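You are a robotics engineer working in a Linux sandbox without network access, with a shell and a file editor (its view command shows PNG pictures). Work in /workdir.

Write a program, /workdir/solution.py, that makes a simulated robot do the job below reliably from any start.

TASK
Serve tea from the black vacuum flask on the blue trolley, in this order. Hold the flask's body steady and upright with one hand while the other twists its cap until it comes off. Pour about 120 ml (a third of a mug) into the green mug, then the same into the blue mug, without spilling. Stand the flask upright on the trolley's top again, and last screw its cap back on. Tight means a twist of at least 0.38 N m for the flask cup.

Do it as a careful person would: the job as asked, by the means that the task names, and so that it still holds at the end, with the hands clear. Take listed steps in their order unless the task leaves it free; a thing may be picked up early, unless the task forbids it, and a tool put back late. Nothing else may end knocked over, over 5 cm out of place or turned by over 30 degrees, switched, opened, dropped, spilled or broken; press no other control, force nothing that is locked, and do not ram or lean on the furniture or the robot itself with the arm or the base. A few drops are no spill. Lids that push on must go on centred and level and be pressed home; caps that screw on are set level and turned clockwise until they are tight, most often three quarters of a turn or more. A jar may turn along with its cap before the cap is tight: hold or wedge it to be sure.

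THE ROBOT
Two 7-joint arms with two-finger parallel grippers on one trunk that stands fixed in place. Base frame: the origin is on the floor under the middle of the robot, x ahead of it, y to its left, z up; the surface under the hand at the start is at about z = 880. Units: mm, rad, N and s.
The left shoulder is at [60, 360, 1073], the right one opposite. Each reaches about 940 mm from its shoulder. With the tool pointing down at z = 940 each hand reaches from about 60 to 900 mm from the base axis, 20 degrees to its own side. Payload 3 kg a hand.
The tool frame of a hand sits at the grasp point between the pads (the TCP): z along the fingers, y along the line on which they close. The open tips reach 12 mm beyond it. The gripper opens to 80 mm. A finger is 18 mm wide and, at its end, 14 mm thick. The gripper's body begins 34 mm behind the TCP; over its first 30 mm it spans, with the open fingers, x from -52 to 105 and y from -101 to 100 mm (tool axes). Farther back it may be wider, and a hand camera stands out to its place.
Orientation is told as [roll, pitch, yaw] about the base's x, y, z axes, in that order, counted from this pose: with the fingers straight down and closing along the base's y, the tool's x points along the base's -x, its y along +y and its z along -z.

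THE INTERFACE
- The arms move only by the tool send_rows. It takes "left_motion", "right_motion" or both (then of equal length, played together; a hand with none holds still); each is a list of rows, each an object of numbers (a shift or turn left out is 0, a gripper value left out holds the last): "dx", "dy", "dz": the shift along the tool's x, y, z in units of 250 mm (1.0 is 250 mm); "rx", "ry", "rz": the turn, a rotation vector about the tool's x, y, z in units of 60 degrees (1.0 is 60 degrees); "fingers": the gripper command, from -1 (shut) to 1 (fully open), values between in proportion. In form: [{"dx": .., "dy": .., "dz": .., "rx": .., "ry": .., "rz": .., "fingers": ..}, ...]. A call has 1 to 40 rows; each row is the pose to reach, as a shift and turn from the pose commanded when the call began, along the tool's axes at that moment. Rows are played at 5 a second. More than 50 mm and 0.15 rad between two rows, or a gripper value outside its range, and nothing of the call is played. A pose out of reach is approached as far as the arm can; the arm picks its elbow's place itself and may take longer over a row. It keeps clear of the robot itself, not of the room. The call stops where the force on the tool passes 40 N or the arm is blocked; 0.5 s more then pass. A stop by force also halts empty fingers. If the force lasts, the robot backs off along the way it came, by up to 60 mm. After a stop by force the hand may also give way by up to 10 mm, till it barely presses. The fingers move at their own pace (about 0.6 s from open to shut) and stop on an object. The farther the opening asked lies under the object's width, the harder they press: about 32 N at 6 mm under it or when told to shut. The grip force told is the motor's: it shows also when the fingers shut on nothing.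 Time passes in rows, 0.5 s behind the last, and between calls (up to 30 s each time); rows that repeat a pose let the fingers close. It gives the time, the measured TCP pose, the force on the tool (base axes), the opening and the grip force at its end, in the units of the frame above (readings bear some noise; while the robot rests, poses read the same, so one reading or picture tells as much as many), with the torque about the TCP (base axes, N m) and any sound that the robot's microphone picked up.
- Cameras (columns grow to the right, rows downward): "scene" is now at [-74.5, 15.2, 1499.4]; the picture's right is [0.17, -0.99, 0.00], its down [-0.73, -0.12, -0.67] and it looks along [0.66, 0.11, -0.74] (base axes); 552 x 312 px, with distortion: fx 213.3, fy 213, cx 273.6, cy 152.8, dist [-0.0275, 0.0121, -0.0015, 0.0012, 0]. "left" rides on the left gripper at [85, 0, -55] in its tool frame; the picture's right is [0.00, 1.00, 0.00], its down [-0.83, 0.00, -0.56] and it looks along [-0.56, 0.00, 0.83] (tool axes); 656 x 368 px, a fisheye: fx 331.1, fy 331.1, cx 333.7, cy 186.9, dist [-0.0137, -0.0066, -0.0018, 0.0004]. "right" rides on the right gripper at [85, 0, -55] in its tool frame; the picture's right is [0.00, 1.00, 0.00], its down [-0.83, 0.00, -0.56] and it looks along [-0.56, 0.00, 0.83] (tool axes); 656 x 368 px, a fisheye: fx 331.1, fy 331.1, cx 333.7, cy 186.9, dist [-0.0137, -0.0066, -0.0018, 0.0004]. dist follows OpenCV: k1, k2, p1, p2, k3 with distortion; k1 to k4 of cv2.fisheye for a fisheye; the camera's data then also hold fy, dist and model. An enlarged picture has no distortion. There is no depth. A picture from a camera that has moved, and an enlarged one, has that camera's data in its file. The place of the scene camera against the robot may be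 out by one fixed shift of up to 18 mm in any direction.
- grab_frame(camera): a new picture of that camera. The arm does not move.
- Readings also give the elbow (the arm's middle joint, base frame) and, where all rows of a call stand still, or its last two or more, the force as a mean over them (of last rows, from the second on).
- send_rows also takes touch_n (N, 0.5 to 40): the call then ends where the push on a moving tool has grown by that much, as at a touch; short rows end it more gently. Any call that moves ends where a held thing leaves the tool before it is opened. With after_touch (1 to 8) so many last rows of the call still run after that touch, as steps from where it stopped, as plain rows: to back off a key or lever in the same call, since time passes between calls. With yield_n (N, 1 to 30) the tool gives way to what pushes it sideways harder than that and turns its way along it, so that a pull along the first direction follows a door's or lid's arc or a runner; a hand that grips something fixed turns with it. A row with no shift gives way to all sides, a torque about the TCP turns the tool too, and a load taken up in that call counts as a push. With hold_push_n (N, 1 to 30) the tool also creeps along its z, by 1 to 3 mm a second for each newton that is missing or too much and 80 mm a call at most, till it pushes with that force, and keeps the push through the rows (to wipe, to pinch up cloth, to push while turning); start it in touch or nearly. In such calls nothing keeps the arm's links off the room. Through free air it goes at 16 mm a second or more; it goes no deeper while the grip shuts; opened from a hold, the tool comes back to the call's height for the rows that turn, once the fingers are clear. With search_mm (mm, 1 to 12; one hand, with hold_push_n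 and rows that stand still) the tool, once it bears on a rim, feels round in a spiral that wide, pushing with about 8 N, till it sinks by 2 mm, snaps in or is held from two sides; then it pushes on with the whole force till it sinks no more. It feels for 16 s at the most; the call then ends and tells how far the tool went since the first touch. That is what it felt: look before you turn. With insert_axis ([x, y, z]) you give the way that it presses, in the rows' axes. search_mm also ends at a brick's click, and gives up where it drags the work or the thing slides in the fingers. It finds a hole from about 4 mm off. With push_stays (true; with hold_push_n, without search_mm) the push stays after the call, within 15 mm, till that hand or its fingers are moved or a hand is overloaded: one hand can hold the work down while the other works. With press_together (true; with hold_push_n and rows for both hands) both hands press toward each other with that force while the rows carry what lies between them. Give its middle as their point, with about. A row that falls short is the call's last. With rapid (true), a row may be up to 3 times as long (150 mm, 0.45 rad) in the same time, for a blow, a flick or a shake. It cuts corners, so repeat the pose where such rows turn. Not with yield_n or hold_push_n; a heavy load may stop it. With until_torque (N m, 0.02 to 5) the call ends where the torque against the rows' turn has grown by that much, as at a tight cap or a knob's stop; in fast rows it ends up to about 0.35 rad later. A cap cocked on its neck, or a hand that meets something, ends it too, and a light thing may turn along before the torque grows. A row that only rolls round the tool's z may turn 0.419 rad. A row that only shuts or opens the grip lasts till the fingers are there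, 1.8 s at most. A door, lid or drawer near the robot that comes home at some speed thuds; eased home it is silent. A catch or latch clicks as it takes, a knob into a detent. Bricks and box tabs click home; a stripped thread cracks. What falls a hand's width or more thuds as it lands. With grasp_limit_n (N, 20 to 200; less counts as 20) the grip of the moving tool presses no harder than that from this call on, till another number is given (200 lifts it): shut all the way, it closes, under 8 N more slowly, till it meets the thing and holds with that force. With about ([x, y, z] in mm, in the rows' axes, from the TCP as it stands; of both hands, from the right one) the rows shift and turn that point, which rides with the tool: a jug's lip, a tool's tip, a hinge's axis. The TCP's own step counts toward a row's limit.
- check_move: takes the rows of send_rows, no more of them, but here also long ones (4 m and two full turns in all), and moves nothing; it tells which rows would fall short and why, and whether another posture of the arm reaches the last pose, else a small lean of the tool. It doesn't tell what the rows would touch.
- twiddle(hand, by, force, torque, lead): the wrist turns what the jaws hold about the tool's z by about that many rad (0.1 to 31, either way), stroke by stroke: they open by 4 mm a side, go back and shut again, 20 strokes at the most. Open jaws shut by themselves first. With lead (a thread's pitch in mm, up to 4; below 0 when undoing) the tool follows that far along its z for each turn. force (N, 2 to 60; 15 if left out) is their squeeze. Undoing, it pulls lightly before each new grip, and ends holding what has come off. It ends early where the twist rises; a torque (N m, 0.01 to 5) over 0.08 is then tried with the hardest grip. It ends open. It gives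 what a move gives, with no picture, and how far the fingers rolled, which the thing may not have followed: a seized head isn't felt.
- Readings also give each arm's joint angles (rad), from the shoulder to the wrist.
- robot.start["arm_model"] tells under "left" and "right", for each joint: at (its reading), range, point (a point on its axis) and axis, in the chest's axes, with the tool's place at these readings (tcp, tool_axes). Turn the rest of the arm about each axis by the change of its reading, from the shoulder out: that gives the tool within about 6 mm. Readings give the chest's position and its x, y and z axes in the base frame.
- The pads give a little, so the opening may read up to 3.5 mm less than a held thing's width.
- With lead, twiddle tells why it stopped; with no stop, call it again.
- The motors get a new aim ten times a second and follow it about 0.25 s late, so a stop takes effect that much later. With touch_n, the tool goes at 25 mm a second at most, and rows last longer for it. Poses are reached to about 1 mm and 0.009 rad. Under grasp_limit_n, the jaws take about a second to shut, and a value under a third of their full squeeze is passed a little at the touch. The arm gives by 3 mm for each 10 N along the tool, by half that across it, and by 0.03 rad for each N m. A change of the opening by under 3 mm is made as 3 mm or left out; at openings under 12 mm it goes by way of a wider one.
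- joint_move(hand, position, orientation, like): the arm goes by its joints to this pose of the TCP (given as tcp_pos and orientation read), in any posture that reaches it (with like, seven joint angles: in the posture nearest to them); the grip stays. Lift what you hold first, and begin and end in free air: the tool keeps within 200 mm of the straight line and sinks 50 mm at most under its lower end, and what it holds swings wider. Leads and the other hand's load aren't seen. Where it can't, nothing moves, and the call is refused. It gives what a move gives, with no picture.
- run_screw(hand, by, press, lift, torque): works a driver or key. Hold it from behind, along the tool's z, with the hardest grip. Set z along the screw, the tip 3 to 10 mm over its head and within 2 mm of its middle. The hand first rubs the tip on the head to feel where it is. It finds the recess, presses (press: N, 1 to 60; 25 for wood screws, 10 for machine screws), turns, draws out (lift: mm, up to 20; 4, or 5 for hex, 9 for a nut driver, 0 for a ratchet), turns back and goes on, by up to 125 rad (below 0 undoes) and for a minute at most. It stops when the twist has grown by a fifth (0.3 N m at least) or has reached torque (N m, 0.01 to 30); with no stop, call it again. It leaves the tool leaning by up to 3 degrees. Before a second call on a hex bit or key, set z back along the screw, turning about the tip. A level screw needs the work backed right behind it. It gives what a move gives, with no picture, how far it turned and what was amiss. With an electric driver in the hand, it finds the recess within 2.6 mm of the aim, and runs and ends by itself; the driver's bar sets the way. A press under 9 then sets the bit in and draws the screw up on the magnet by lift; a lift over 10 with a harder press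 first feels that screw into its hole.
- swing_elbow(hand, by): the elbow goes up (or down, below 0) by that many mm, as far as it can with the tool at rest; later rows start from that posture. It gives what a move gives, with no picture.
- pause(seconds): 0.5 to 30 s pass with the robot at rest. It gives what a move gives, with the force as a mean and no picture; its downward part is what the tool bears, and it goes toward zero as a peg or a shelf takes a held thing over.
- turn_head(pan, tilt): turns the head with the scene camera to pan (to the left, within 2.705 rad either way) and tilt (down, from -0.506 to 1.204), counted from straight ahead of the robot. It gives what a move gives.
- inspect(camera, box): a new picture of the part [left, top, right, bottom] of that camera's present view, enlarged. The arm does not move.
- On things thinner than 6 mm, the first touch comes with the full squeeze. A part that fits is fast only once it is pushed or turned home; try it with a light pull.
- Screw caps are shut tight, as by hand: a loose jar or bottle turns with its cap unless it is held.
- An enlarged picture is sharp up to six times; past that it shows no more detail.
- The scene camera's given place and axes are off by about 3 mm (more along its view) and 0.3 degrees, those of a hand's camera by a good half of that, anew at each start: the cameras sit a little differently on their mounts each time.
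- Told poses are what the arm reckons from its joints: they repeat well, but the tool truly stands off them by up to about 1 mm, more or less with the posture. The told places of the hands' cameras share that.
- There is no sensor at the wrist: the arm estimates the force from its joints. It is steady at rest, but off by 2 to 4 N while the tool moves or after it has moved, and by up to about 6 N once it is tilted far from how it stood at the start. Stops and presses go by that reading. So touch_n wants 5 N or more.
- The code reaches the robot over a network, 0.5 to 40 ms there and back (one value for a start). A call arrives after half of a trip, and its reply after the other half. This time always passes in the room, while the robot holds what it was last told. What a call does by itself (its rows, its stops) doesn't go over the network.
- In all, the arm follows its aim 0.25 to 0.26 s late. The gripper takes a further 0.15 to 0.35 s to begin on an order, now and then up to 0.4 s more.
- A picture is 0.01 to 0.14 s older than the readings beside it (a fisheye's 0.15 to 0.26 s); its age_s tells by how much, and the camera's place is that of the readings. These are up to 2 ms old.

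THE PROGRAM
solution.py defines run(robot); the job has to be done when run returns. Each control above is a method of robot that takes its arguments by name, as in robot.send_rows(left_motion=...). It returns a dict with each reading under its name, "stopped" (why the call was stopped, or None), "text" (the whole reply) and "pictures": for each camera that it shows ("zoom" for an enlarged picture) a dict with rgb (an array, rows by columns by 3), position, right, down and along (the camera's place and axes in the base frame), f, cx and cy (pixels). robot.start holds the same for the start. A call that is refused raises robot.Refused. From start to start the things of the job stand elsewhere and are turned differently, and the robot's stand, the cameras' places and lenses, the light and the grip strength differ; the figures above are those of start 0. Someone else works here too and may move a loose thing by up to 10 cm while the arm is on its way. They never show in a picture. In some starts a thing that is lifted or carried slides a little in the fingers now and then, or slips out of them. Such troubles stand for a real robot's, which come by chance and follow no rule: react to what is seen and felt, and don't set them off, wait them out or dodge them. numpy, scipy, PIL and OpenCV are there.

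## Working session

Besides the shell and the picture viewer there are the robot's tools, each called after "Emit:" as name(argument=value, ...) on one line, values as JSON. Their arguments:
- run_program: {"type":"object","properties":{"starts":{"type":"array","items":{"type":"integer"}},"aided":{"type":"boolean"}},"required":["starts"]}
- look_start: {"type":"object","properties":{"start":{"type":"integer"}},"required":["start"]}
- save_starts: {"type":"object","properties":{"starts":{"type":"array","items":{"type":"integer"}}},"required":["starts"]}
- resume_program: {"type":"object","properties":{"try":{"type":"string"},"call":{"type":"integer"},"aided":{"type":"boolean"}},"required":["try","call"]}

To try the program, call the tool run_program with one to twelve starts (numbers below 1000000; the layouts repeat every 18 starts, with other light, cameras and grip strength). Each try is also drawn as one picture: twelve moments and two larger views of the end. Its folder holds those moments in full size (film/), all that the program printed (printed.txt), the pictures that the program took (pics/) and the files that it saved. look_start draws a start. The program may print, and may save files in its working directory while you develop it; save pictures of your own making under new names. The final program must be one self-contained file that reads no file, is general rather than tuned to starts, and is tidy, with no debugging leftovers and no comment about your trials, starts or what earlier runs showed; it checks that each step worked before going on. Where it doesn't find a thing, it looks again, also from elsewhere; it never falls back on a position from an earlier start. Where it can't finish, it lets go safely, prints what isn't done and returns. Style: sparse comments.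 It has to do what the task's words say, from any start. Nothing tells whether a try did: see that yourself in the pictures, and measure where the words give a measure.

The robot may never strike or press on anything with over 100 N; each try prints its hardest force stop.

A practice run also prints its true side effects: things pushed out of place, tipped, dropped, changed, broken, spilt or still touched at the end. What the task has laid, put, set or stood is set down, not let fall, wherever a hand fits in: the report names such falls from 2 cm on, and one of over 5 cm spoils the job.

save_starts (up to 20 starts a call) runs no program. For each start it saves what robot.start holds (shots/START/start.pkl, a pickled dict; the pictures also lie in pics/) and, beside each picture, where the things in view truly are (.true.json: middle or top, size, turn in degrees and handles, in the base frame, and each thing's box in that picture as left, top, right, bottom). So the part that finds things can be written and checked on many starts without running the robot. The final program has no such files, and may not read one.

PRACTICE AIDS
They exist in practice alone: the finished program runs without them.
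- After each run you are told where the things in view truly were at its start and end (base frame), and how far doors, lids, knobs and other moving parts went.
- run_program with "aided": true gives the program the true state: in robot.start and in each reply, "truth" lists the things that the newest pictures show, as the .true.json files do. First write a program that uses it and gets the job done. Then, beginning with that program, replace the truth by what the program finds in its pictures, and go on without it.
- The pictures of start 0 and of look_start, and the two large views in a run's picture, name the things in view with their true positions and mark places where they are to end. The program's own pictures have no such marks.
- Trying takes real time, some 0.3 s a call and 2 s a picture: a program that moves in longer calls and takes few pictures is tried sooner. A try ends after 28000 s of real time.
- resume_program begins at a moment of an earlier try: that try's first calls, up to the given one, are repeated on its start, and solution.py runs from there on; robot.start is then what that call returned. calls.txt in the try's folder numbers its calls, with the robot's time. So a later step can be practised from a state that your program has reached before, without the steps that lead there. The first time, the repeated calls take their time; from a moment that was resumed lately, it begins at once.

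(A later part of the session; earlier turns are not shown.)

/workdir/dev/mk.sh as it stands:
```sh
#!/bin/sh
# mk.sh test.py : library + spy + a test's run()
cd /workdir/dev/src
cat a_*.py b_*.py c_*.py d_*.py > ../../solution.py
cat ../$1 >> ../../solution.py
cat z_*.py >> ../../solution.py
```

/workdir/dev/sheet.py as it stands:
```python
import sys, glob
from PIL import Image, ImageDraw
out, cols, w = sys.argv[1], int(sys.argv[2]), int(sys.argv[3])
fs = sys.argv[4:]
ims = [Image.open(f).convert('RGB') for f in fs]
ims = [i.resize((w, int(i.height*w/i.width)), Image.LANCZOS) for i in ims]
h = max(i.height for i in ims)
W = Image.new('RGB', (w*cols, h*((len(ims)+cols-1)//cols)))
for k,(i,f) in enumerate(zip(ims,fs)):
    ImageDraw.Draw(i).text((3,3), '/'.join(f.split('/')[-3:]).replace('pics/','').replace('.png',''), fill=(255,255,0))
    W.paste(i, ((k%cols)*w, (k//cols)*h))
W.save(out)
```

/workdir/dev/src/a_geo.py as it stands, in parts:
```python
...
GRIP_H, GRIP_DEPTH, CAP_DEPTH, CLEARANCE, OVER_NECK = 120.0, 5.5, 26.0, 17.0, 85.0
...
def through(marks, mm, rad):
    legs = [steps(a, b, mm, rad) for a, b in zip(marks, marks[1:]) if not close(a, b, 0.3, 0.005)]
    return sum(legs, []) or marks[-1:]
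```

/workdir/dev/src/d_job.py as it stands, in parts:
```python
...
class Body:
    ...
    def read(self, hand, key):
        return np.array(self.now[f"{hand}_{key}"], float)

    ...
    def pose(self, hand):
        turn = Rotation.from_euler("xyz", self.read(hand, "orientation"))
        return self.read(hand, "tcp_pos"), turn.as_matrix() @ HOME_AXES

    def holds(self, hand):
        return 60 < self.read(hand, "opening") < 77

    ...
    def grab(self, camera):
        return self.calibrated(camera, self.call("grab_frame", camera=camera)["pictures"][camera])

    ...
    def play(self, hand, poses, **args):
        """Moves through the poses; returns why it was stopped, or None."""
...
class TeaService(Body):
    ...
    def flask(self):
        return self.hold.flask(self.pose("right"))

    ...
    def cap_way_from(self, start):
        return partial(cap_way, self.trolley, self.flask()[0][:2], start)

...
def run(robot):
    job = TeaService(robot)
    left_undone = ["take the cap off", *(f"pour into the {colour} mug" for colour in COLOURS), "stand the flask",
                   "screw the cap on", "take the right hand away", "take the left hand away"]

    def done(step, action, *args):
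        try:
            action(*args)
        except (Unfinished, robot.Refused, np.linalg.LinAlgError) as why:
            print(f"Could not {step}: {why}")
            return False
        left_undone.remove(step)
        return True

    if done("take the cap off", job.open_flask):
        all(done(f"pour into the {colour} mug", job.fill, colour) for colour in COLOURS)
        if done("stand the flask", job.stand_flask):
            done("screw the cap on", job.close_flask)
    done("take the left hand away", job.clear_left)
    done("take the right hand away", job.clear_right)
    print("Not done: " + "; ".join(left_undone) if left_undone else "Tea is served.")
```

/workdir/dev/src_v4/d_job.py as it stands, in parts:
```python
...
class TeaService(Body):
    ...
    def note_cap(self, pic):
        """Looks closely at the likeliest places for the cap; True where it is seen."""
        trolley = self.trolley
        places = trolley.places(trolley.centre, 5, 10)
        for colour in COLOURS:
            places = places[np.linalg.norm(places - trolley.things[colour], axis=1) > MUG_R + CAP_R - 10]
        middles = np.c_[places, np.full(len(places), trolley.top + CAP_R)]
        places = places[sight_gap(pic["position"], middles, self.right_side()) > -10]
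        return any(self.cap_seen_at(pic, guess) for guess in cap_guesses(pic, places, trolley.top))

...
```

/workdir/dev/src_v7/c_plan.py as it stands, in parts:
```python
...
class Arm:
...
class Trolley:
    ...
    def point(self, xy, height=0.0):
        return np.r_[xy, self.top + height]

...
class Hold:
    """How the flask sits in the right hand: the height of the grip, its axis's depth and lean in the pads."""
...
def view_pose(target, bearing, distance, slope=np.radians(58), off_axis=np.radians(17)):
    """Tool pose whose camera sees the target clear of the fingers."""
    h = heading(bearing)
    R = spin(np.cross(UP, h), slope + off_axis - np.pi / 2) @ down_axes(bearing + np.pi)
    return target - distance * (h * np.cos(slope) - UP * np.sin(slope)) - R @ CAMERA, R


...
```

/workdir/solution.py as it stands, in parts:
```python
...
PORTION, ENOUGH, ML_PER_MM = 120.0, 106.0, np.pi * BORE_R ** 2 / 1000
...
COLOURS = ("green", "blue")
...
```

```bash
cd /workdir; python3 - <<'EOF'
p='dev/src/d_job.py'; s=open(p).read()
old='''        all(done(f"pour into the {colour} mug", job.fill, colour) for colour in COLOURS)
'''
new='''        for colour in COLOURS:
            if not done(f"pour into the {colour} mug", job.fill, colour) and job.levels[-1] < ENOUGH:
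                break
'''
assert old in s; open(p,'w').write(s.replace(old,new))
EOF
dev/build.sh; cp solution.py dev/final_v7.py; rm -rf dev/src_v7; cp -r dev/src dev/src_v7; md5sum solution.py; tail -28 solution.py; grep -n "open(\|pickle\|truth\|import " solution.py; grep -n "#" solution.py
```

```text
1609 solution.py
628b46ac6d41c7a3940986ad47a0010f  solution.py
        return 0.0
    wanted = np.clip((PORTION - amount) / 4, 6, 14)
    return float(np.clip((wanted - rate) / 16 + wanted / 30, 0, 1))


def run(robot):
    job = TeaService(robot)
    left_undone = ["take the cap off", *(f"pour into the {colour} mug" for colour in COLOURS), "stand the flask",
                   "screw the cap on", "take the right hand away", "take the left hand away"]

    def done(step, action, *args):
        try:
            action(*args)
        except (Unfinished, robot.Refused, np.linalg.LinAlgError) as why:
            print(f"Could not {step}: {why}")
            return False
        left_undone.remove(step)
        return True

    if done("take the cap off", job.open_flask):
        for colour in COLOURS:
            if not done(f"pour into the {colour} mug", job.fill, colour) and job.levels[-1] < ENOUGH:
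                break
        if done("stand the flask", job.stand_flask):
            done("screw the cap on", job.close_flask)
    done("take the left hand away", job.clear_left)
    done("take the right hand away", job.clear_right)
    print("Not done: " + "; ".join(left_undone) if left_undone else "Tea is served.")
2:from copy import copy
3:from functools import partial
4:from itertools import product
6:import cv2
7:import numpy as np
8:from scipy.ndimage import gaussian_filter1d, map_coordinates, maximum_filter
9:from scipy.optimize import least_squares
10:from scipy.spatial import KDTree
11:from scipy.spatial.transform import Rotation
13:# Sizes in mm; heights count from a thing's foot.
36:# Geometry. A pose is a position and a matrix whose columns are the axes.
127:# Pictures
404:    # Each edge fixes a plane through the camera that touches the flask; the true pair meets between the pads.
448:    shade = red - 1.5 * blue  # Tea is both redder and darker than the wall; reflections can take either away.
458:# Models and plans
467:# A chair frame hangs from the hoist, sloping up toward the trolley's left edge; placed from the middle of the top.
469:CAP_SKIN = np.vstack([HAND_SKIN, rings([(CAP_R, 54)], 12)])  # With room for a cap that slides in the fingers.
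479:        self.low[3] = 0.45  # The elbow is at full stretch here, well before its stop.
818:# The robot
917:# The job
982:    # Finding things
1078:    # Taking, carrying and standing the flask
1220:    # The cap
1421:        # A cap that has slid in the fingers keeps the hand high; only a fresh grip tells how deep it sits.
1465:    # Pouring
1553:    # The end
```

Emit:
run_program(starts=[130,131,132,133,134,135,136,137,138,139,140,141], aided=false)

```text
start 130: the program ran to its end; ended at 500 s after 541 calls; force stops 0; side effects: hoist flask/cap on the floor; hoist flask/cap was dropped, not set down; picture: runs/039_start130/film.png
truly, at the start (base frame, mm): vacuum flask middle [350.0, -212.0, 1002.0], turned 28.0 degrees; enamel mug middle [371.0, 120.0, 923.0], turned 85.0 degrees; enamel mug middle [679.0, -34.0, 923.0], turned 152.0 degrees; hoist trolley top top [550.0, -20.0, 883.0], turned 90.0 degrees; flask cup middle [350.0, -212.0, 1102.0], turned 28.0 degrees
truly, at the end (base frame, mm): vacuum flask middle [342.0, -169.0, 1002.0], turned -12.0 degrees; enamel mug middle [371.0, 120.0, 923.0], turned 85.0 degrees; enamel mug middle [679.0, -34.0, 923.0], turned 152.0 degrees; hoist trolley top top [550.0, -20.0, 883.0], turned 90.0 degrees
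truly, parts that move: hoist trolley top drawer slides from 0 (shut) to 396 (open) mm: 0 at the start, 0 to 0 on the way, 0 at the end
The green mug: 115 ml
The blue mug: 123 ml
Could not screw the cap on: the cap was not found or could not be gripped
Not done: screw the cap on

start 131: the program ran to its end; ended at 333 s after 429 calls; force stops 0; side effects: none; picture: runs/039_start131/film.png
truly, at the start (base frame, mm): vacuum flask middle [396.0, -183.0, 1002.0], turned 63.0 degrees; enamel mug middle [510.0, 123.0, 923.0], turned 42.0 degrees; enamel mug middle [746.0, -16.0, 923.0], turned 139.0 degrees; hoist trolley top top [650.0, -20.0, 883.0], turned 90.0 degrees; flask cup middle [396.0, -183.0, 1102.0], turned 63.0 degrees
truly, at the end (base frame, mm): vacuum flask middle [437.0, -184.0, 1002.0], turned 38.0 degrees; enamel mug middle [510.0, 123.0, 923.0], turned 42.0 degrees; enamel mug middle [746.0, -16.0, 923.0], turned 138.0 degrees; hoist trolley top top [650.0, -20.0, 883.0], turned 90.0 degrees; flask cup middle [437.0, -184.0, 1102.0], turned 174.0 degrees
The green mug: 119 ml
The blue mug: 120 ml
Cap: turned 350 degrees, up to 0.59 N m
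Tea is served.

start 132: the program ran to its end; ended at 311 s after 399 calls; force stops 0; side effects: none; picture: runs/039_start132/film.png
truly, at the start (base frame, mm): vacuum flask middle [451.0, -213.0, 1002.0], turned -78.0 degrees; enamel mug middle [503.0, -80.0, 923.0], turned -81.0 degrees; enamel mug middle [655.0, -189.0, 923.0], turned -123.0 degrees; hoist trolley top top [600.0, -20.0, 883.0], turned 90.0 degrees; flask cup middle [451.0, -213.0, 1102.0], turned -78.0 degrees
truly, at the end (base frame, mm): vacuum flask middle [414.0, -173.0, 1002.0], turned -91.0 degrees; enamel mug middle [503.0, -80.0, 923.0], turned -81.0 degrees; enamel mug middle [655.0, -189.0, 923.0], turned -123.0 degrees; hoist trolley top top [600.0, -20.0, 883.0], turned 90.0 degrees; flask cup middle [414.0, -173.0, 1102.0], turned 29.0 degrees
The green mug: 123 ml
The blue mug: 121 ml
Cap: turned 349 degrees, up to 0.64 N m
Tea is served.

start 133: the program ran to its end; ended at 381 s after 469 calls; force stops 0; side effects: none; picture: runs/039_start133/film.png
truly, at the start (base frame, mm): vacuum flask middle [623.0, -39.0, 1002.0], turned -144.0 degrees; enamel mug middle [476.0, 17.0, 923.0], turned -94.0 degrees; enamel mug middle [723.0, 133.0, 923.0], turned -40.0 degrees; hoist trolley top top [600.0, -20.0, 883.0], turned 90.0 degrees; flask cup middle [623.0, -39.0, 1102.0], turned -144.0 degrees
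truly, at the end (base frame, mm): vacuum flask middle [390.0, -173.0, 1002.0], turned -142.0 degrees; enamel mug middle [476.0, 17.0, 923.0], turned -94.0 degrees; enamel mug middle [723.0, 133.0, 923.0], turned -40.0 degrees; hoist trolley top top [600.0, -20.0, 883.0], turned 90.0 degrees; flask cup middle [390.0, -173.0, 1102.0], turned -39.0 degrees
The green mug: 127 ml
The blue mug: 122 ml
Cap: turned 356 degrees, up to 1.04 N m
Tea is served.

start 134: the program ran to its end; ended at 321 s after 402 calls; force stops 0; side effects: none; picture: runs/039_start134/film.png
truly, at the start (base frame, mm): vacuum flask middle [435.0, -159.0, 1002.0], turned 123.0 degrees; enamel mug middle [520.0, -25.0, 923.0], turned -91.0 degrees; enamel mug middle [411.0, 124.0, 923.0], turned -94.0 degrees; hoist trolley top top [600.0, -20.0, 883.0], turned 90.0 degrees; flask cup middle [435.0, -159.0, 1102.0], turned 123.0 degrees
truly, at the end (base frame, mm): vacuum flask middle [435.0, -160.0, 1002.0], turned 116.0 degrees; enamel mug middle [520.0, -25.0, 923.0], turned -91.0 degrees; enamel mug middle [411.0, 124.0, 923.0], turned -94.0 degrees; hoist trolley top top [600.0, -20.0, 883.0], turned 90.0 degrees; flask cup middle [435.0, -160.0, 1102.0], turned -132.0 degrees
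The green mug: 113 ml
The blue mug: 119 ml
Cap: turned 341 degrees, up to 0.59 N m
Tea is served.

start 135: the program ran to its end; ended at 306 s after 393 calls; force stops 0; side effects: none; picture: runs/039_start135/film.png
truly, at the start (base frame, mm): vacuum flask middle [432.0, -56.0, 1002.0], turned 25.0 degrees; enamel mug middle [687.0, 109.0, 923.0], turned -39.0 degrees; enamel mug middle [722.0, -116.0, 923.0], turned -139.0 degrees; hoist trolley top top [650.0, -20.0, 883.0], turned 90.0 degrees; flask cup middle [432.0, -56.0, 1102.0], turned 25.0 degrees
truly, at the end (base frame, mm): vacuum flask middle [433.0, -55.0, 1002.0], turned 12.0 degrees; enamel mug middle [687.0, 109.0, 923.0], turned -39.0 degrees; enamel mug middle [722.0, -116.0, 923.0], turned -139.0 degrees; hoist trolley top top [650.0, -20.0, 883.0], turned 90.0 degrees; flask cup middle [433.0, -55.0, 1102.0], turned 138.0 degrees
The green mug: 120 ml
The blue mug: 122 ml
Cap: turned 358 degrees, up to 0.60 N m
Tea is served.

start 136: the program ran to its end; ended at 349 s after 428 calls; force stops 0; side effects: none; picture: runs/039_start136/film.png
truly, at the start (base frame, mm): vacuum flask middle [538.0, -221.0, 1002.0], turned 152.0 degrees; enamel mug middle [555.0, 77.0, 923.0], turned 3.0 degrees; enamel mug middle [699.0, -56.0, 923.0], turned -10.0 degrees; hoist trolley top top [600.0, -70.0, 883.0], turned 90.0 degrees; flask cup middle [538.0, -221.0, 1102.0], turned 152.0 degrees
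truly, at the end (base frame, mm): vacuum flask middle [500.0, -201.0, 1002.0], turned 147.0 degrees; enamel mug middle [555.0, 77.0, 923.0], turned 3.0 degrees; enamel mug middle [699.0, -56.0, 923.0], turned -10.0 degrees; hoist trolley top top [600.0, -70.0, 883.0], turned 90.0 degrees; flask cup middle [500.0, -201.0, 1102.0], turned -106.0 degrees
The green mug: 127 ml
The blue mug: 117 ml
Cap: turned 350 degrees, up to 0.61 N m
Tea is served.

start 137: the program ran to its end; ended at 327 s after 397 calls; force stops 0; side effects: none; picture: runs/039_start137/film.png
truly, at the start (base frame, mm): vacuum flask middle [337.0, -176.0, 1002.0], turned -72.0 degrees; enamel mug middle [425.0, 61.0, 923.0], turned 167.0 degrees; enamel mug middle [582.0, 163.0, 923.0], turned 11.0 degrees; hoist trolley top top [600.0, 30.0, 883.0], turned 90.0 degrees; flask cup middle [337.0, -176.0, 1102.0], turned -72.0 degrees
truly, at the end (base frame, mm): vacuum flask middle [378.0, -136.0, 1002.0], turned -112.0 degrees; enamel mug middle [425.0, 61.0, 923.0], turned 167.0 degrees; enamel mug middle [582.0, 163.0, 923.0], turned 11.0 degrees; hoist trolley top top [600.0, 30.0, 883.0], turned 90.0 degrees; flask cup middle [378.0, -136.0, 1102.0], turned 32.0 degrees
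The green mug: 119 ml
The blue mug: 126 ml
Cap: turned 356 degrees, up to 0.58 N m
Tea is served.

start 138: the program ran to its end; ended at 376 s after 473 calls; force stops 0; side effects: none; picture: runs/039_start138/film.png
truly, at the start (base frame, mm): vacuum flask middle [501.0, -172.0, 1002.0], turned -107.0 degrees; enamel mug middle [552.0, 89.0, 923.0], turned 79.0 degrees; enamel mug middle [876.0, 93.0, 923.0], turned -148.0 degrees; hoist trolley top top [650.0, -20.0, 883.0], turned 90.0 degrees; flask cup middle [501.0, -172.0, 1102.0], turned -107.0 degrees
truly, at the end (base frame, mm): vacuum flask middle [504.0, -175.0, 1002.0], turned -110.0 degrees; enamel mug middle [552.0, 89.0, 923.0], turned 79.0 degrees; enamel mug middle [876.0, 93.0, 923.0], turned -148.0 degrees; hoist trolley top top [650.0, -20.0, 883.0], turned 90.0 degrees; flask cup middle [504.0, -175.0, 1102.0], turned -2.0 degrees
The green mug: 121 ml
The blue mug: 121 ml
Cap: turned 345 degrees, up to 0.65 N m
Tea is served.

start 139: the program ran to its end; ended at 349 s after 447 calls; force stops 0; side effects: none; picture: runs/039_start139/film.png
truly, at the start (base frame, mm): vacuum flask middle [556.0, -123.0, 1002.0], turned 86.0 degrees; enamel mug middle [379.0, 113.0, 923.0], turned -44.0 degrees; enamel mug middle [719.0, 205.0, 923.0], turned -169.0 degrees; hoist trolley top top [600.0, 30.0, 883.0], turned 90.0 degrees; flask cup middle [556.0, -123.0, 1102.0], turned 86.0 degrees
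truly, at the end (base frame, mm): vacuum flask middle [557.0, -124.0, 1002.0], turned 89.0 degrees; enamel mug middle [379.0, 113.0, 923.0], turned -44.0 degrees; enamel mug middle [719.0, 205.0, 923.0], turned -169.0 degrees; hoist trolley top top [600.0, 30.0, 883.0], turned 90.0 degrees; flask cup middle [557.0, -124.0, 1102.0], turned 21.0 degrees
The green mug: 123 ml
The blue mug: 128 ml
Cap: turned 339 degrees, up to 0.60 N m
Tea is served.

start 140: the program ran to its end; ended at 333 s after 417 calls; force stops 0; side effects: none; picture: runs/039_start140/film.png
truly, at the start (base frame, mm): vacuum flask middle [504.0, -115.0, 1002.0], turned 167.0 degrees; enamel mug middle [492.0, 97.0, 923.0], turned 152.0 degrees; enamel mug middle [706.0, -55.0, 923.0], turned -4.0 degrees; hoist trolley top top [600.0, -70.0, 883.0], turned 90.0 degrees; flask cup middle [504.0, -115.0, 1102.0], turned 167.0 degrees
truly, at the end (base frame, mm): vacuum flask middle [505.0, -115.0, 1002.0], turned 167.0 degrees; enamel mug middle [492.0, 97.0, 923.0], turned 152.0 degrees; enamel mug middle [706.0, -55.0, 923.0], turned -4.0 degrees; hoist trolley top top [600.0, -70.0, 883.0], turned 90.0 degrees; flask cup middle [505.0, -115.0, 1102.0], turned 11.0 degrees
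The green mug: 123 ml
The blue mug: 120 ml
Cap: turned 349 degrees, up to 0.67 N m
Tea is served.

start 141: the program ran to its end; ended at 307 s after 376 calls; force stops 0; side effects: none; picture: runs/039_start141/film.png
truly, at the start (base frame, mm): vacuum flask middle [467.0, -102.0, 1002.0], turned -168.0 degrees; enamel mug middle [509.0, 17.0, 923.0], turned -171.0 degrees; enamel mug middle [668.0, -48.0, 923.0], turned -179.0 degrees; hoist trolley top top [650.0, -20.0, 883.0], turned 90.0 degrees; flask cup middle [467.0, -102.0, 1102.0], turned -168.0 degrees
truly, at the end (base frame, mm): vacuum flask middle [466.0, -103.0, 1002.0], turned -168.0 degrees; enamel mug middle [509.0, 17.0, 923.0], turned -171.0 degrees; enamel mug middle [668.0, -48.0, 923.0], turned -179.0 degrees; hoist trolley top top [650.0, -20.0, 883.0], turned 90.0 degrees; flask cup middle [466.0, -103.0, 1102.0], turned -52.0 degrees
The green mug: 119 ml
The blue mug: 124 ml
Cap: turned 350 degrees, up to 0.65 N m
Tea is served.
```

```bash
cd /workdir; python3 - <<'EOF'
import os, re, glob
for s in range(130, 142):
    d = f'/workdir/runs/039_start{s}'
    pics = sorted((f for f in os.listdir(d + '/pics') if f.endswith('.png') and not f.startswith('000')), key=lambda f: int(f.split('_')[0]))
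    seq = ''.join({'left': 'L', 'right': 'r', 'scene': 'S', 'zoom': 'z'}[f[4:-4]] for f in pics)
    seq = re.sub(r'(?:z+r+){4,}z+r+z+', '<pour>', seq); seq = re.sub(r'r{4,}', 'r*', seq)
    print(s, seq)
EOF
ls runs/039_start130/pics/*_left.png | xargs -n1 basename | tr '\n' ' '; ls runs/039_start130/film; sed -n 25,100p runs/039_start130/calls.txt | tr '\n' '|'
```

```text
130 SLzzLSzLrrrLLzLzr*Lzr*L<pour>r*Lzr*Lzr*L<pour>r*Lzr*LzrrLzLzLzLzLLzzzLzzzLzzzLzzzLzzzLLzzzrrrLzzzrrLzzzLzzzLzzzLzzzLzzzLr
131 SLzzLSzLrrrLLzLzr*Lzr*L<pour>r*Lzr*Lzr*L<pour>r*Lzr*LzrrLzLzr
132 SLzzLSzLrrrLLzLzr*Lzr*L<pour>r*LzLr*Lzr*L<pour>r*LzLr*LzrrLzLzr
133 SLzzLSzLrrrLr*LrrLLLzLzr*Lzr*L<pour>r*Lzr*Lzr*L<pour>r*Lzr*LzrrLzLzr
134 SLzzLSzLrrrLLzLzr*Lzr*Lzr*L<pour>r*Lzr*Lzr*L<pour>r*Lzr*LzrrLzLzr
135 SLzzLSzLrrrLLzLzr*Lzr*L<pour>r*Lzr*Lzr*L<pour>r*Lzr*LzrrLzLzr
136 SLzzLSzLrrrLr*Lr*LrrLLzLzr*Lzr*L<pour>r*Lzr*Lzr*L<pour>r*Lzr*LzrrLzLzr
137 SLzzLSzLrrrLLzLzr*Lzr*L<pour>r*Lzr*Lzr*L<pour>r*Lzr*LzrrLzLzr
138 SLzzLSzLrrrLLzLzr*Lzr*L<pour>r*Lzr*Lzr*L<pour>r*Lzr*LzrrLzLzr
139 SSLzzLSzLrrrLLzLzr*Lzr*L<pour>r*Lzr*Lzr*L<pour>r*LzLr*LzrrLzLzr
140 SLzzLSzLrrrLLzLzr*Lzr*L<pour>r*Lzr*Lzr*L<pour>r*Lzr*LzrrLzLzr
141 SLzzLSzLrrrLLzLzr*Lzr*L<pour>r*Lzr*Lzr*L<pour>r*Lzr*LzrrLzLzr
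000_left.png 008_left.png 012_left.png 020_left.png 059_left.png 073_left.png 077_left.png 097_left.png 117_left.png 216_left.png 252_left.png 272_left.png 372_left.png 393_left.png 409_left.png 415_left.png 428_left.png 434_left.png 454_left.png 464_left.png 470_left.png 478_left.png 485_left.png 493_left.png 501_left.png 510_left.png 520_left.png 536_left.png 543_left.png 550_left.png 558_left.png 565_left.png 574_left.png 00_0s.png
01_16s.png
02_39s.png
03_80s.png
04_101s.png
05_128s.png
06_159s.png
07_197s.png
08_245s.png
09_338s.png
10_427s.png
11_500s.png
25 23.7 s send_rows|26 26.6 s send_rows|27 27.6 s pause|28 27.6 s grab_frame|29 28.6 s send_rows|30 30.4 s send_rows|31 33.9 s send_rows|32 34.6 s send_rows|33 37.7 s send_rows|34 39.0 s send_rows|35 39.7 s send_rows|36 41.5 s send_rows|37 43.2 s send_rows|38 46.3 s send_rows|39 47.2 s send_rows|40 48.0 s send_rows|41 49.0 s send_rows|42 51.8 s send_rows|43 52.5 s send_rows|44 54.3 s send_rows|45 55.9 s send_rows|46 59.1 s send_rows|47 60.0 s send_rows|48 62.5 s send_rows|49 63.5 s pause|50 63.5 s grab_frame|51 65.4 s send_rows|52 73.9 s send_rows|53 75.8 s send_rows|54 78.6 s send_rows|55 79.7 s send_rows|56 82.2 s send_rows|57 83.7 s send_rows|58 85.2 s send_rows|59 86.2 s pause|60 86.2 s grab_frame|61 86.3 s inspect|62 87.8 s send_rows|63 88.8 s pause|64 88.8 s grab_frame|65 88.9 s inspect|66 89.7 s grab_frame|67 90.3 s grab_frame|68 91.3 s send_rows|69 91.3 s grab_frame|70 92.3 s send_rows|71 92.3 s grab_frame|72 93.4 s send_rows|73 93.4 s grab_frame|74 94.4 s send_rows|75 94.4 s grab_frame|76 95.4 s send_rows|77 95.4 s grab_frame|78 96.4 s send_rows|79 96.4 s grab_frame|80 97.2 s send_rows|81 98.2 s pause|82 98.2 s grab_frame|83 98.3 s inspect|84 99.1 s grab_frame|85 100.1 s send_rows|86 100.1 s grab_frame|87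 101.2 s send_rows|88 101.2 s grab_frame|89 102.2 s send_rows|90 102.2 s grab_frame|91 103.2 s send_rows|92 103.2 s grab_frame|93 104.2 s send_rows|94 104.2 s grab_frame|95 105.3 s send_rows|96 105.3 s grab_frame|97 106.3 s send_rows|98 108.5 s send_rows|99 109.5 s pause|100 109.5 s grab_frame|
```

View /workdir/runs/039_start130/film.png

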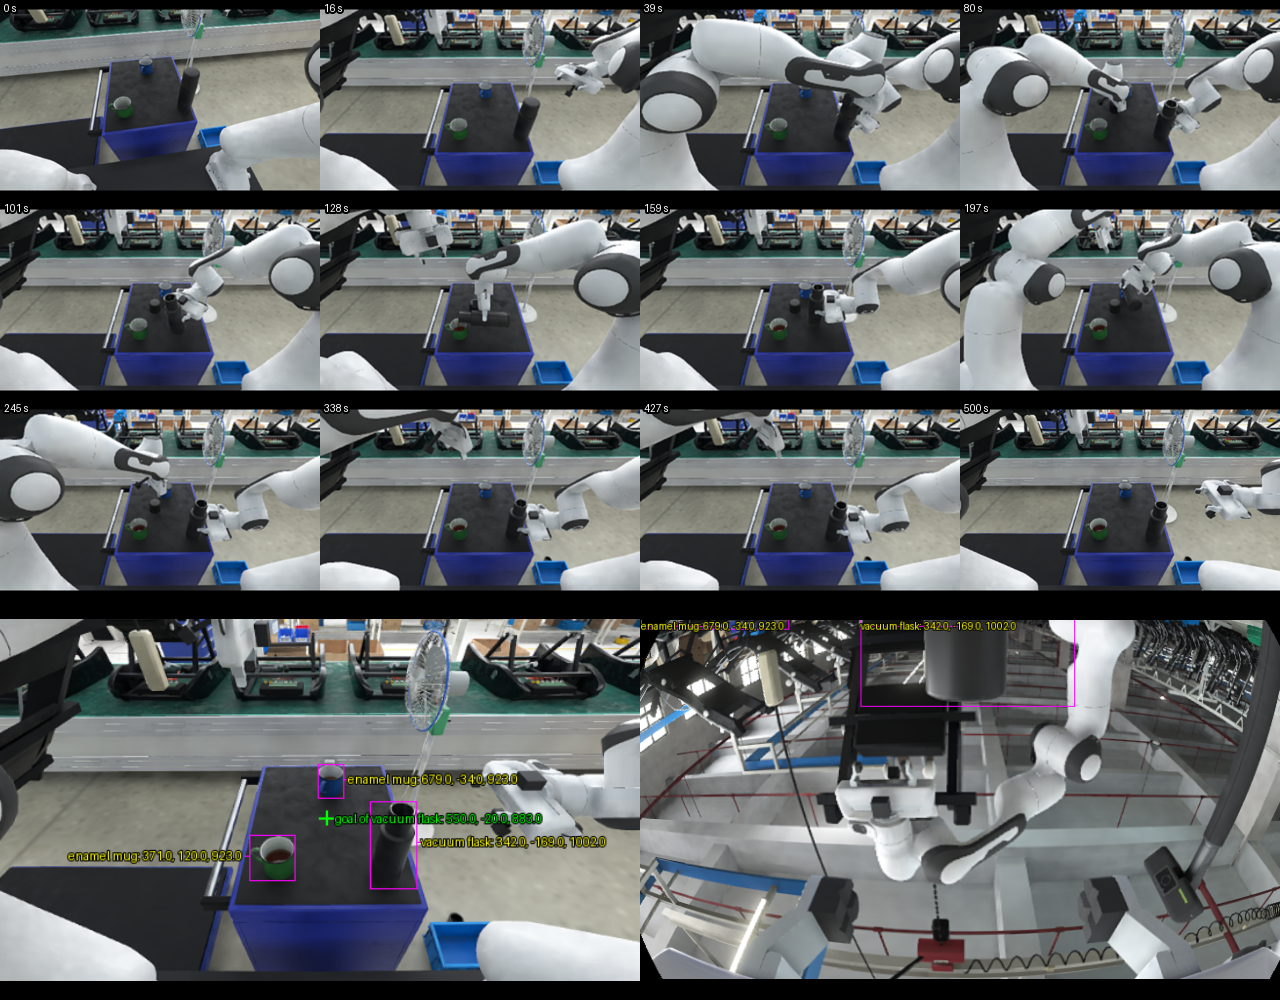

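```bash
cd /workdir; awk '$2>236 && $2<310' runs/039_start130/calls.txt | tr '\n' '|'; d=runs/039_start130/pics; python3 dev/sheet.py /tmp/p130.png 3 600 $d/409_left.png $d/415_left.png $d/428_left.png $d/434_left.png $d/454_left.png $d/464_left.png; ls $d | awk -F_ '$1>405 && $1<470' | grep png | tr '\n' ' '
```

```text
373 236.1 s send_rows|374 236.8 s send_rows|375 238.6 s send_rows|376 239.3 s send_rows|377 240.3 s pause|378 240.3 s grab_frame|379 240.5 s inspect|380 243.3 s send_rows|381 245.0 s send_rows|382 246.0 s pause|383 246.0 s grab_frame|384 246.0 s inspect|385 248.2 s send_rows|386 251.1 s send_rows|387 252.9 s send_rows|388 255.3 s send_rows|389 256.8 s pause|390 258.9 s send_rows|391 260.2 s send_rows|392 261.7 s send_rows|393 263.4 s send_rows|394 264.4 s pause|395 264.4 s grab_frame|396 265.9 s inspect|397 270.5 s send_rows|398 272.2 s send_rows|399 273.2 s pause|400 273.2 s grab_frame|401 273.2 s inspect|402 275.4 s send_rows|403 278.3 s send_rows|404 280.1 s send_rows|405 286.6 s send_rows|406 287.4 s send_rows|407 288.1 s send_rows|408 288.8 s send_rows|409 290.8 s send_rows|410 293.6 s send_rows|411 295.1 s pause|412 296.8 s send_rows|413 300.2 s send_rows|414 302.3 s send_rows|415 303.9 s send_rows|416 305.4 s pause|417 306.4 s pause|418 306.4 s grab_frame|419 307.9 s send_rows|409_left.png 410_zoom.png 415_left.png 416_zoom.png 428_left.png 429_zoom.png 434_left.png 435_zoom.png 454_left.png 464_left.png 465_zoom.png 466_zoom.png 467_zoom.png 
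```

View /tmp/p130.png

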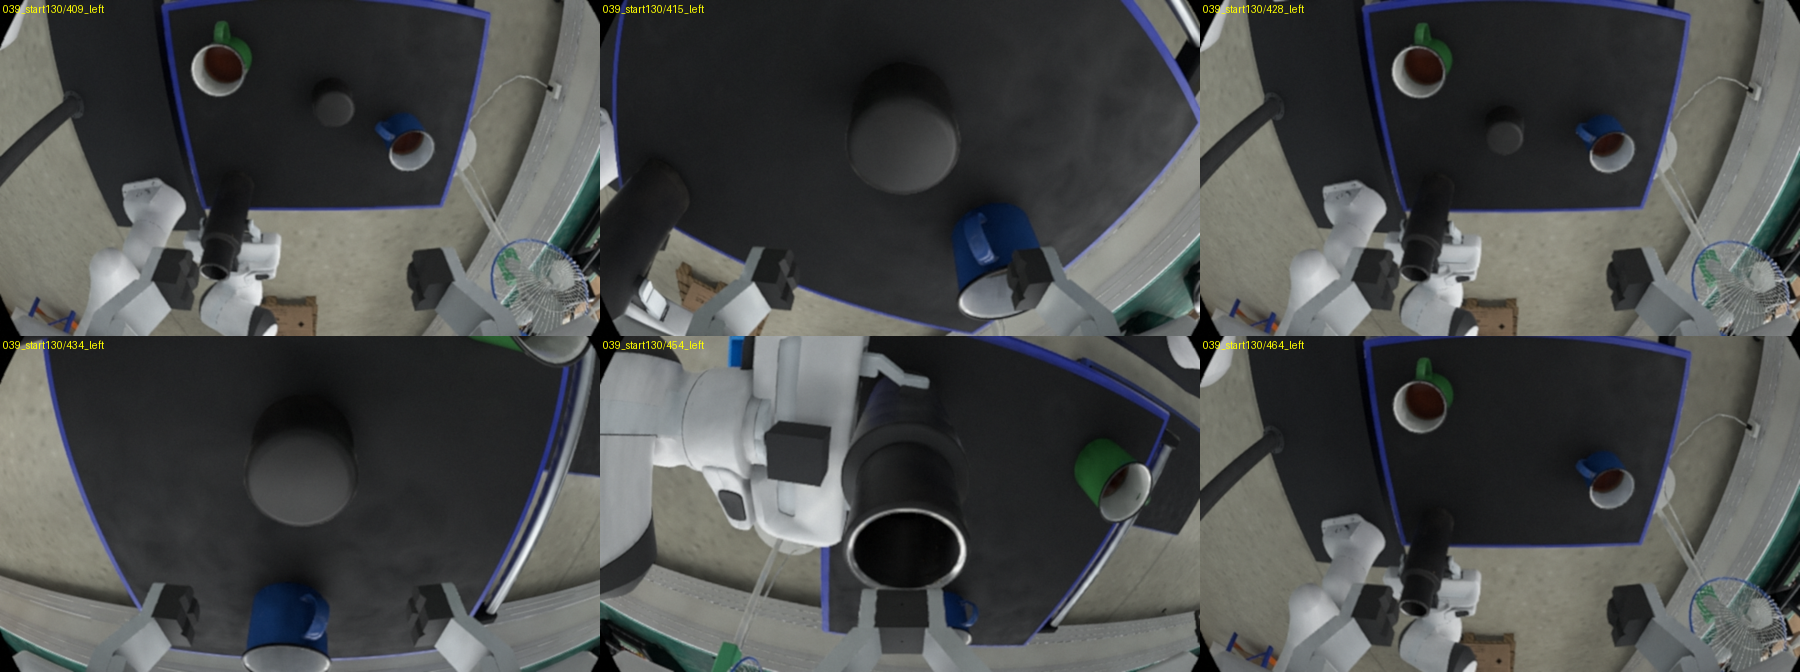

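```bash
cd /workdir; cat > dev/e18.py <<'EOF'


def run(robot):
    job = TeaService.__new__(TeaService)
    job.robot, job.now, job.mounts = robot, robot.start, {}
    job.arms = {hand: Arm(robot.start, hand) for hand in ("left", "right")}
    job.hold, job.steepest, job.levels = Hold(), 0.0, []
    job.flask_lifted = job.in_corner = False
    trolley = job.trolley = Trolley(np.array([550.0, -20.0]), 0.0)
    trolley.top = job.pose("right")[0][2] - GRIP_H
    trolley.things = {"green": np.array([369.6, 104.0]), "blue": np.array([693.0, -41.5])}
    job.lookout = view_pose(trolley.point(trolley.centre - [45, 0], 40), -np.pi / 2, 540, 1.08, 0.47)
    job.home, job.cap_loose = job.flask()[0][:2], True
    print(robot.start["text"])
    print([(t["name"], t.get("centre"), t.get("tilt")) for t in robot.start.get("truth", [])])
    for action in (job.close_flask, job.clear_left, job.clear_right):
        try:
            action()
        except Unfinished as why:
            print(action.__name__, 'Unfinished', why)
EOF
dev/mk.sh e18.py; cat dev/e14.py | head -30
```

```text
def resumed(robot):
    start = dict(robot.start)
    start["pictures"] = {h: robot.grab_frame(camera=h)["pictures"][h] for h in ("left", "right")}
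    robot.start = start
    job = TeaService(robot)
    trolley = job.trolley = Trolley(np.array([600.0, -20.0]), 0.0)
    trolley.top = 883.0
    trolley.things = {"green": np.array([500.5, -64.0]), "blue": np.array([664.0, -176.0])}
    job.lookout = view_pose(trolley.point(trolley.centre - [45, 0], 40), -np.pi / 2, 540, 1.08, 0.47)
    job.home, job.cap_loose = job.flask()[0][:2], True
    return job


def run(robot):
    job = resumed(robot)
    real = job.send
    def send(hand, rows, **a):
        r = real(hand, rows, **a)
        T = robot.grab_frame(camera="left").get("truth") or []
        p, R = job.pose("left")
        if 0: print(robot.n, p, job.read("left", "opening"), job.read("left", "wrist_force"), r and r[:40], [(t["centre"], R.T @ (t["centre"] - p), t.get("tilt")) for t in T if t["name"] == "flask cup"])
        return r
    job.send = send
    job.send("left", [{}])
    print([t for t in robot.grab_frame(camera="left")["truth"] if "flask" in t["name"]])
    job.close_flask()
```

Emit:
resume_program(try="039_start130", call=405, aided=true)

```text
start 130: the program ran to its end; ended at 522 s after 139 calls; force stops 0; side effects: hoist flask/cap on the floor; picture: runs/040_start130/film.png
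truly, at the start (base frame, mm): vacuum flask middle [350.0, -212.0, 1002.0], turned 28.0 degrees; enamel mug middle [371.0, 120.0, 923.0], turned 85.0 degrees; enamel mug middle [679.0, -34.0, 923.0], turned 152.0 degrees; hoist trolley top top [550.0, -20.0, 883.0], turned 90.0 degrees; flask cup middle [350.0, -212.0, 1102.0], turned 28.0 degrees
truly, at the end (base frame, mm): vacuum flask middle [341.0, -173.0, 1002.0], turned -13.0 degrees; enamel mug middle [371.0, 120.0, 923.0], turned 85.0 degrees; enamel mug middle [679.0, -34.0, 923.0], turned 152.0 degrees; hoist trolley top top [550.0, -20.0, 883.0], turned 90.0 degrees
t: 286.6
left_tcp_pos: [352.3, -172.5, 1193.6]
left_orientation: [0.004, -0.005, -0.002]
left_wrist_force: [3.0, 2.8, 2.0]
left_wrist_torque: [-0.16, 0.01, 0.14]
left_opening: 65.7
left_gripper_force: 27.3
left_joint angles: [0.698, 0.161, 0.41, 1.566, -0.07, 1.431, 1.112]
left_elbow: [135.1, 254.0, 1372.9]
right_tcp_pos: [352.4, -177.8, 1005.6]
right_orientation: [-1.053, -1.569, 2.627]
right_wrist_force: [-0.2, 0.6, 2.1]
right_wrist_torque: [-0.73, -0.12, -0.26]
right_opening: 72.3
right_gripper_force: 28.8
right_joint angles: [0.049, -0.197, -0.147, 2.901, 1.47, 1.585, -2.709]
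right_elbow: [79.0, -371.1, 1399.1]
left joints allow a turn about the tool's z of: [4.712, -0.873]
chest position: [0.0, 0.1, 1073.0]
chest axes: [[1.0, 0.0, 0.0], [0.0, 1.0, -0.0002], [0.0, 0.0002, 1.0]]
head pan, tilt: [-0.002, 0.719]
[('vacuum flask', [352.0, -173.0, 1002.0], 0), ('enamel mug', [371.0, 120.0, 923.0], 0), ('enamel mug', [679.0, -34.0, 923.0], 0), ('hoist trolley top', None, None), ('flask cup', [381.0, -170.0, 1164.0], 53)]
close_flask Unfinished the cap was not found or could not be gripped
```

```bash
cd /workdir; sed -n '1,/print(robot.start\["text"\])/p' dev/e18.py | sed '$d' > dev/e19.py; cat >> dev/e19.py <<'EOF'
    def show(r):
        p, R = job.pose("left")
        print(r["t"], p, r["left_opening"], r["left_gripper_force"], r["left_wrist_force"], (r.get("stopped") or "")[:40], [(R.T @ (t["centre"] - p), t.get("tilt")) for t in r.get("truth", []) if t["name"] == "flask cup"])
    show(robot.start)
    grip = job.pose("left")
    way = through([grip, *job.cap_way_from(None)(grip)[::-1]], 20, 0.12)
    print(len(way), np.array([w[0] for w in way]))
    for k in range(0, len(way), 4):
        job.play("left", way[k:k + 4]); show(job.now)
        job.grab("left")
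        if not job.holds("left"): break
EOF
dev/mk.sh e19.py; head -30 runs/040_start130/dev.txt | cut -c1-200
```

```text
      #0 t=286.6 HELD vacuum flask [3.6  0.39 4.8 ] tilt 0 at [ 352. -173. 1002.] open 72.3 force 28.8
      #0 t=286.6 AT enamel mug0 None -> [371. 120. 923.] yaw 85.0 tilt 0; L [352.3, -172.5, 1193.6] R [352.4, -177.8, 1005.6]
      #0 t=286.6 AT enamel mug1 None -> [679. -34. 923.] yaw 152.0 tilt 0; L [352.3, -172.5, 1193.6] R [352.4, -177.8, 1005.6]
      #0 t=286.6 HELD flask cup [-28.55   2.44  29.75] tilt 53 at [ 381. -170. 1164.] open 65.7 force 27.3
#0 t=286.6 > seat_cap
      #4 send_rows t=290.8 STOP stopped in row 8 (left hand): the force on the tool changed by as much as was asked; the commanded pose now lies on the 
      #4 t=290.8 HELD flask cup [-36.15   2.11  17.4 ] tilt 80 at [ 387. -164. 1157.] open 65.8 force 28.7
      #5 send_rows t=295.0 STOP stopped in row 5 (left hand): the held thing left the tool; the commanded pose is now the measured one
      #5 TEXT the left tool went since the first touch: [-3.1, -1.6, -4.2]
      #5 TEXT heard: thud
      #5 t=295.0 MOVED flask cup [ 387. -164. 1157.] -> [ 610. -137.  927.] yaw -175.0 tilt 79; L [348.5, -174.4, 1169.4] R [352.9, -177.6, 1005.5]
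#6 t=296.5 > grip_on_neck
      #7 TEXT heard: thud, thud
   #9 t=303.3 grip_on_neck = False
#9 t=303.3 > lift_off_neck
#9 t=303.3 > lift_cap
      #10 send_rows t=305.6 STOP stopped in row 7 (left hand): the held thing left the tool; the commanded pose is now the measured one
      #10 t=305.6 HELD vacuum flask [1.2  0.09 6.2 ] tilt 0 at [ 353. -172. 1003.] open 72.2 force 28.9
   #13 t=308.1 cap_hangs_low = False
   #13 t=308.1 lift_cap = False
#13 t=308.1 > grip_on_neck
   #16 t=314.7 grip_on_neck = False
   #19 t=319.6 seat_cap = False
#19 t=319.6 > fetch_cap
#19 t=319.6 > find_cap
   #22 t=323.1 mount_shift = [ 1.3  1.1 -0.6]
   #22 t=323.1 mugs_in = {green: [370.39 107.6  964.8 ], blue: [688.94 -35.04 964.8 ]}
   #23 t=323.1 cap_in = None
      guess [ 665.  -120.   921.6] [0.28] scores [0.16 0.17 0.16 0.14 0.18 0.17]
   #24 t=323.1 cap_in = None
```

Emit:
resume_program(try="039_start130", call=404, aided=true)

```text
start 130: the program ran to its end; ended at 291 s after 16 calls; force stops 0; side effects: hoist flask is still touched; hoist flask/cap is still touched; picture: runs/041_start130/film.png
truly, at the start (base frame, mm): vacuum flask middle [350.0, -212.0, 1002.0], turned 28.0 degrees; enamel mug middle [371.0, 120.0, 923.0], turned 85.0 degrees; enamel mug middle [679.0, -34.0, 923.0], turned 152.0 degrees; hoist trolley top top [550.0, -20.0, 883.0], turned 90.0 degrees; flask cup middle [350.0, -212.0, 1102.0], turned 28.0 degrees
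truly, at the end (base frame, mm): vacuum flask middle [353.0, -172.0, 1002.0], turned -6.0 degrees; enamel mug middle [371.0, 120.0, 923.0], turned 85.0 degrees; enamel mug middle [679.0, -34.0, 923.0], turned 152.0 degrees; hoist trolley top top [550.0, -20.0, 883.0], turned 90.0 degrees; flask cup middle [359.0, -172.0, 1153.0], turned 76.0 degrees
280.1 [500.3 -24.1 922.4] 72.1 28.8 [1.0, 0.0, -0.5]  [(array([0.27, 0.1 , 8.4 ]), 0)]
30 [[ 500.3   -24.1   939.62]
 [ 500.3   -24.1   956.84]
 [ 492.09  -32.33  956.84]
 [ 483.88  -40.56  956.84]
 [ 475.66  -48.79  966.6 ]
 [ 473.61  -50.84  984.1 ]
 [ 471.56  -52.9  1001.6 ]
 [ 469.5   -54.96 1019.1 ]
 [ 467.45  -57.02 1036.6 ]
 [ 465.4   -59.07 1054.1 ]
 [ 463.35  -61.13 1071.6 ]
 [ 461.29  -63.19 1089.1 ]
 [ 459.24  -65.24 1106.6 ]
 [ 451.03  -73.47 1106.6 ]
 [ 446.92  -77.59 1115.62]
 [ 442.82  -81.7  1124.63]
 [ 440.76  -83.76 1142.13]
 [ 438.71  -85.82 1159.63]
 [ 436.66  -87.87 1177.13]
 [ 434.6   -89.93 1194.63]
 [ 426.39  -98.16 1194.7 ]
 [ 418.18 -106.39 1194.7 ]
 [ 409.97 -114.62 1194.77]
 [ 401.76 -122.85 1194.82]
 [ 393.54 -131.08 1194.82]
 [ 385.33 -139.3  1194.84]
 [ 377.12 -147.53 1194.84]
 [ 368.91 -155.76 1194.84]
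 [ 360.7  -163.99 1194.84]
 [ 352.48 -172.22 1194.84]]
282.0 [483.7 -40.5 956.9] 65.6 27.5 [1.4, -0.2, -0.8]  [(array([-6.38,  0.52, 41.89]), 1)]
283.3 [ 469.6  -54.9 1018.6] 65.6 27.4 [1.2, -0.5, -2.4]  [(array([-6.48,  0.84, 41.59]), 1)]
284.6 [ 460.9  -63.1 1089.5] 65.6 27.5 [2.7, 0.4, -0.9]  [(array([-6.47,  0.12, 41.44]), 1)]
285.9 [ 442.7  -81.7 1124.9] 65.6 27.6 [0.7, 1.2, -1.3]  [(array([-6.3 ,  0.72, 41.9 ]), 1)]
287.2 [ 435.1  -89.9 1193.7] 65.6 27.9 [1.8, 0.3, -1.2]  [(array([-6.19,  1.  , 41.66]), 1)]
288.6 [ 402.1 -123.  1195.3] 65.6 27.4 [1.4, 1.7, -1.8]  [(array([-6.2 ,  0.1 , 42.26]), 1)]
289.9 [ 367.9 -155.2 1194.9] 65.6 27.9 [1.5, 0.0, 0.6]  [(array([-6.02,  0.3 , 41.91]), 1)]
290.8 [ 353.4 -172.7 1194.9] 65.6 27.8 [1.3, 0.5, 0.1]  [(array([-5.97,  0.51, 41.85]), 1)]
```

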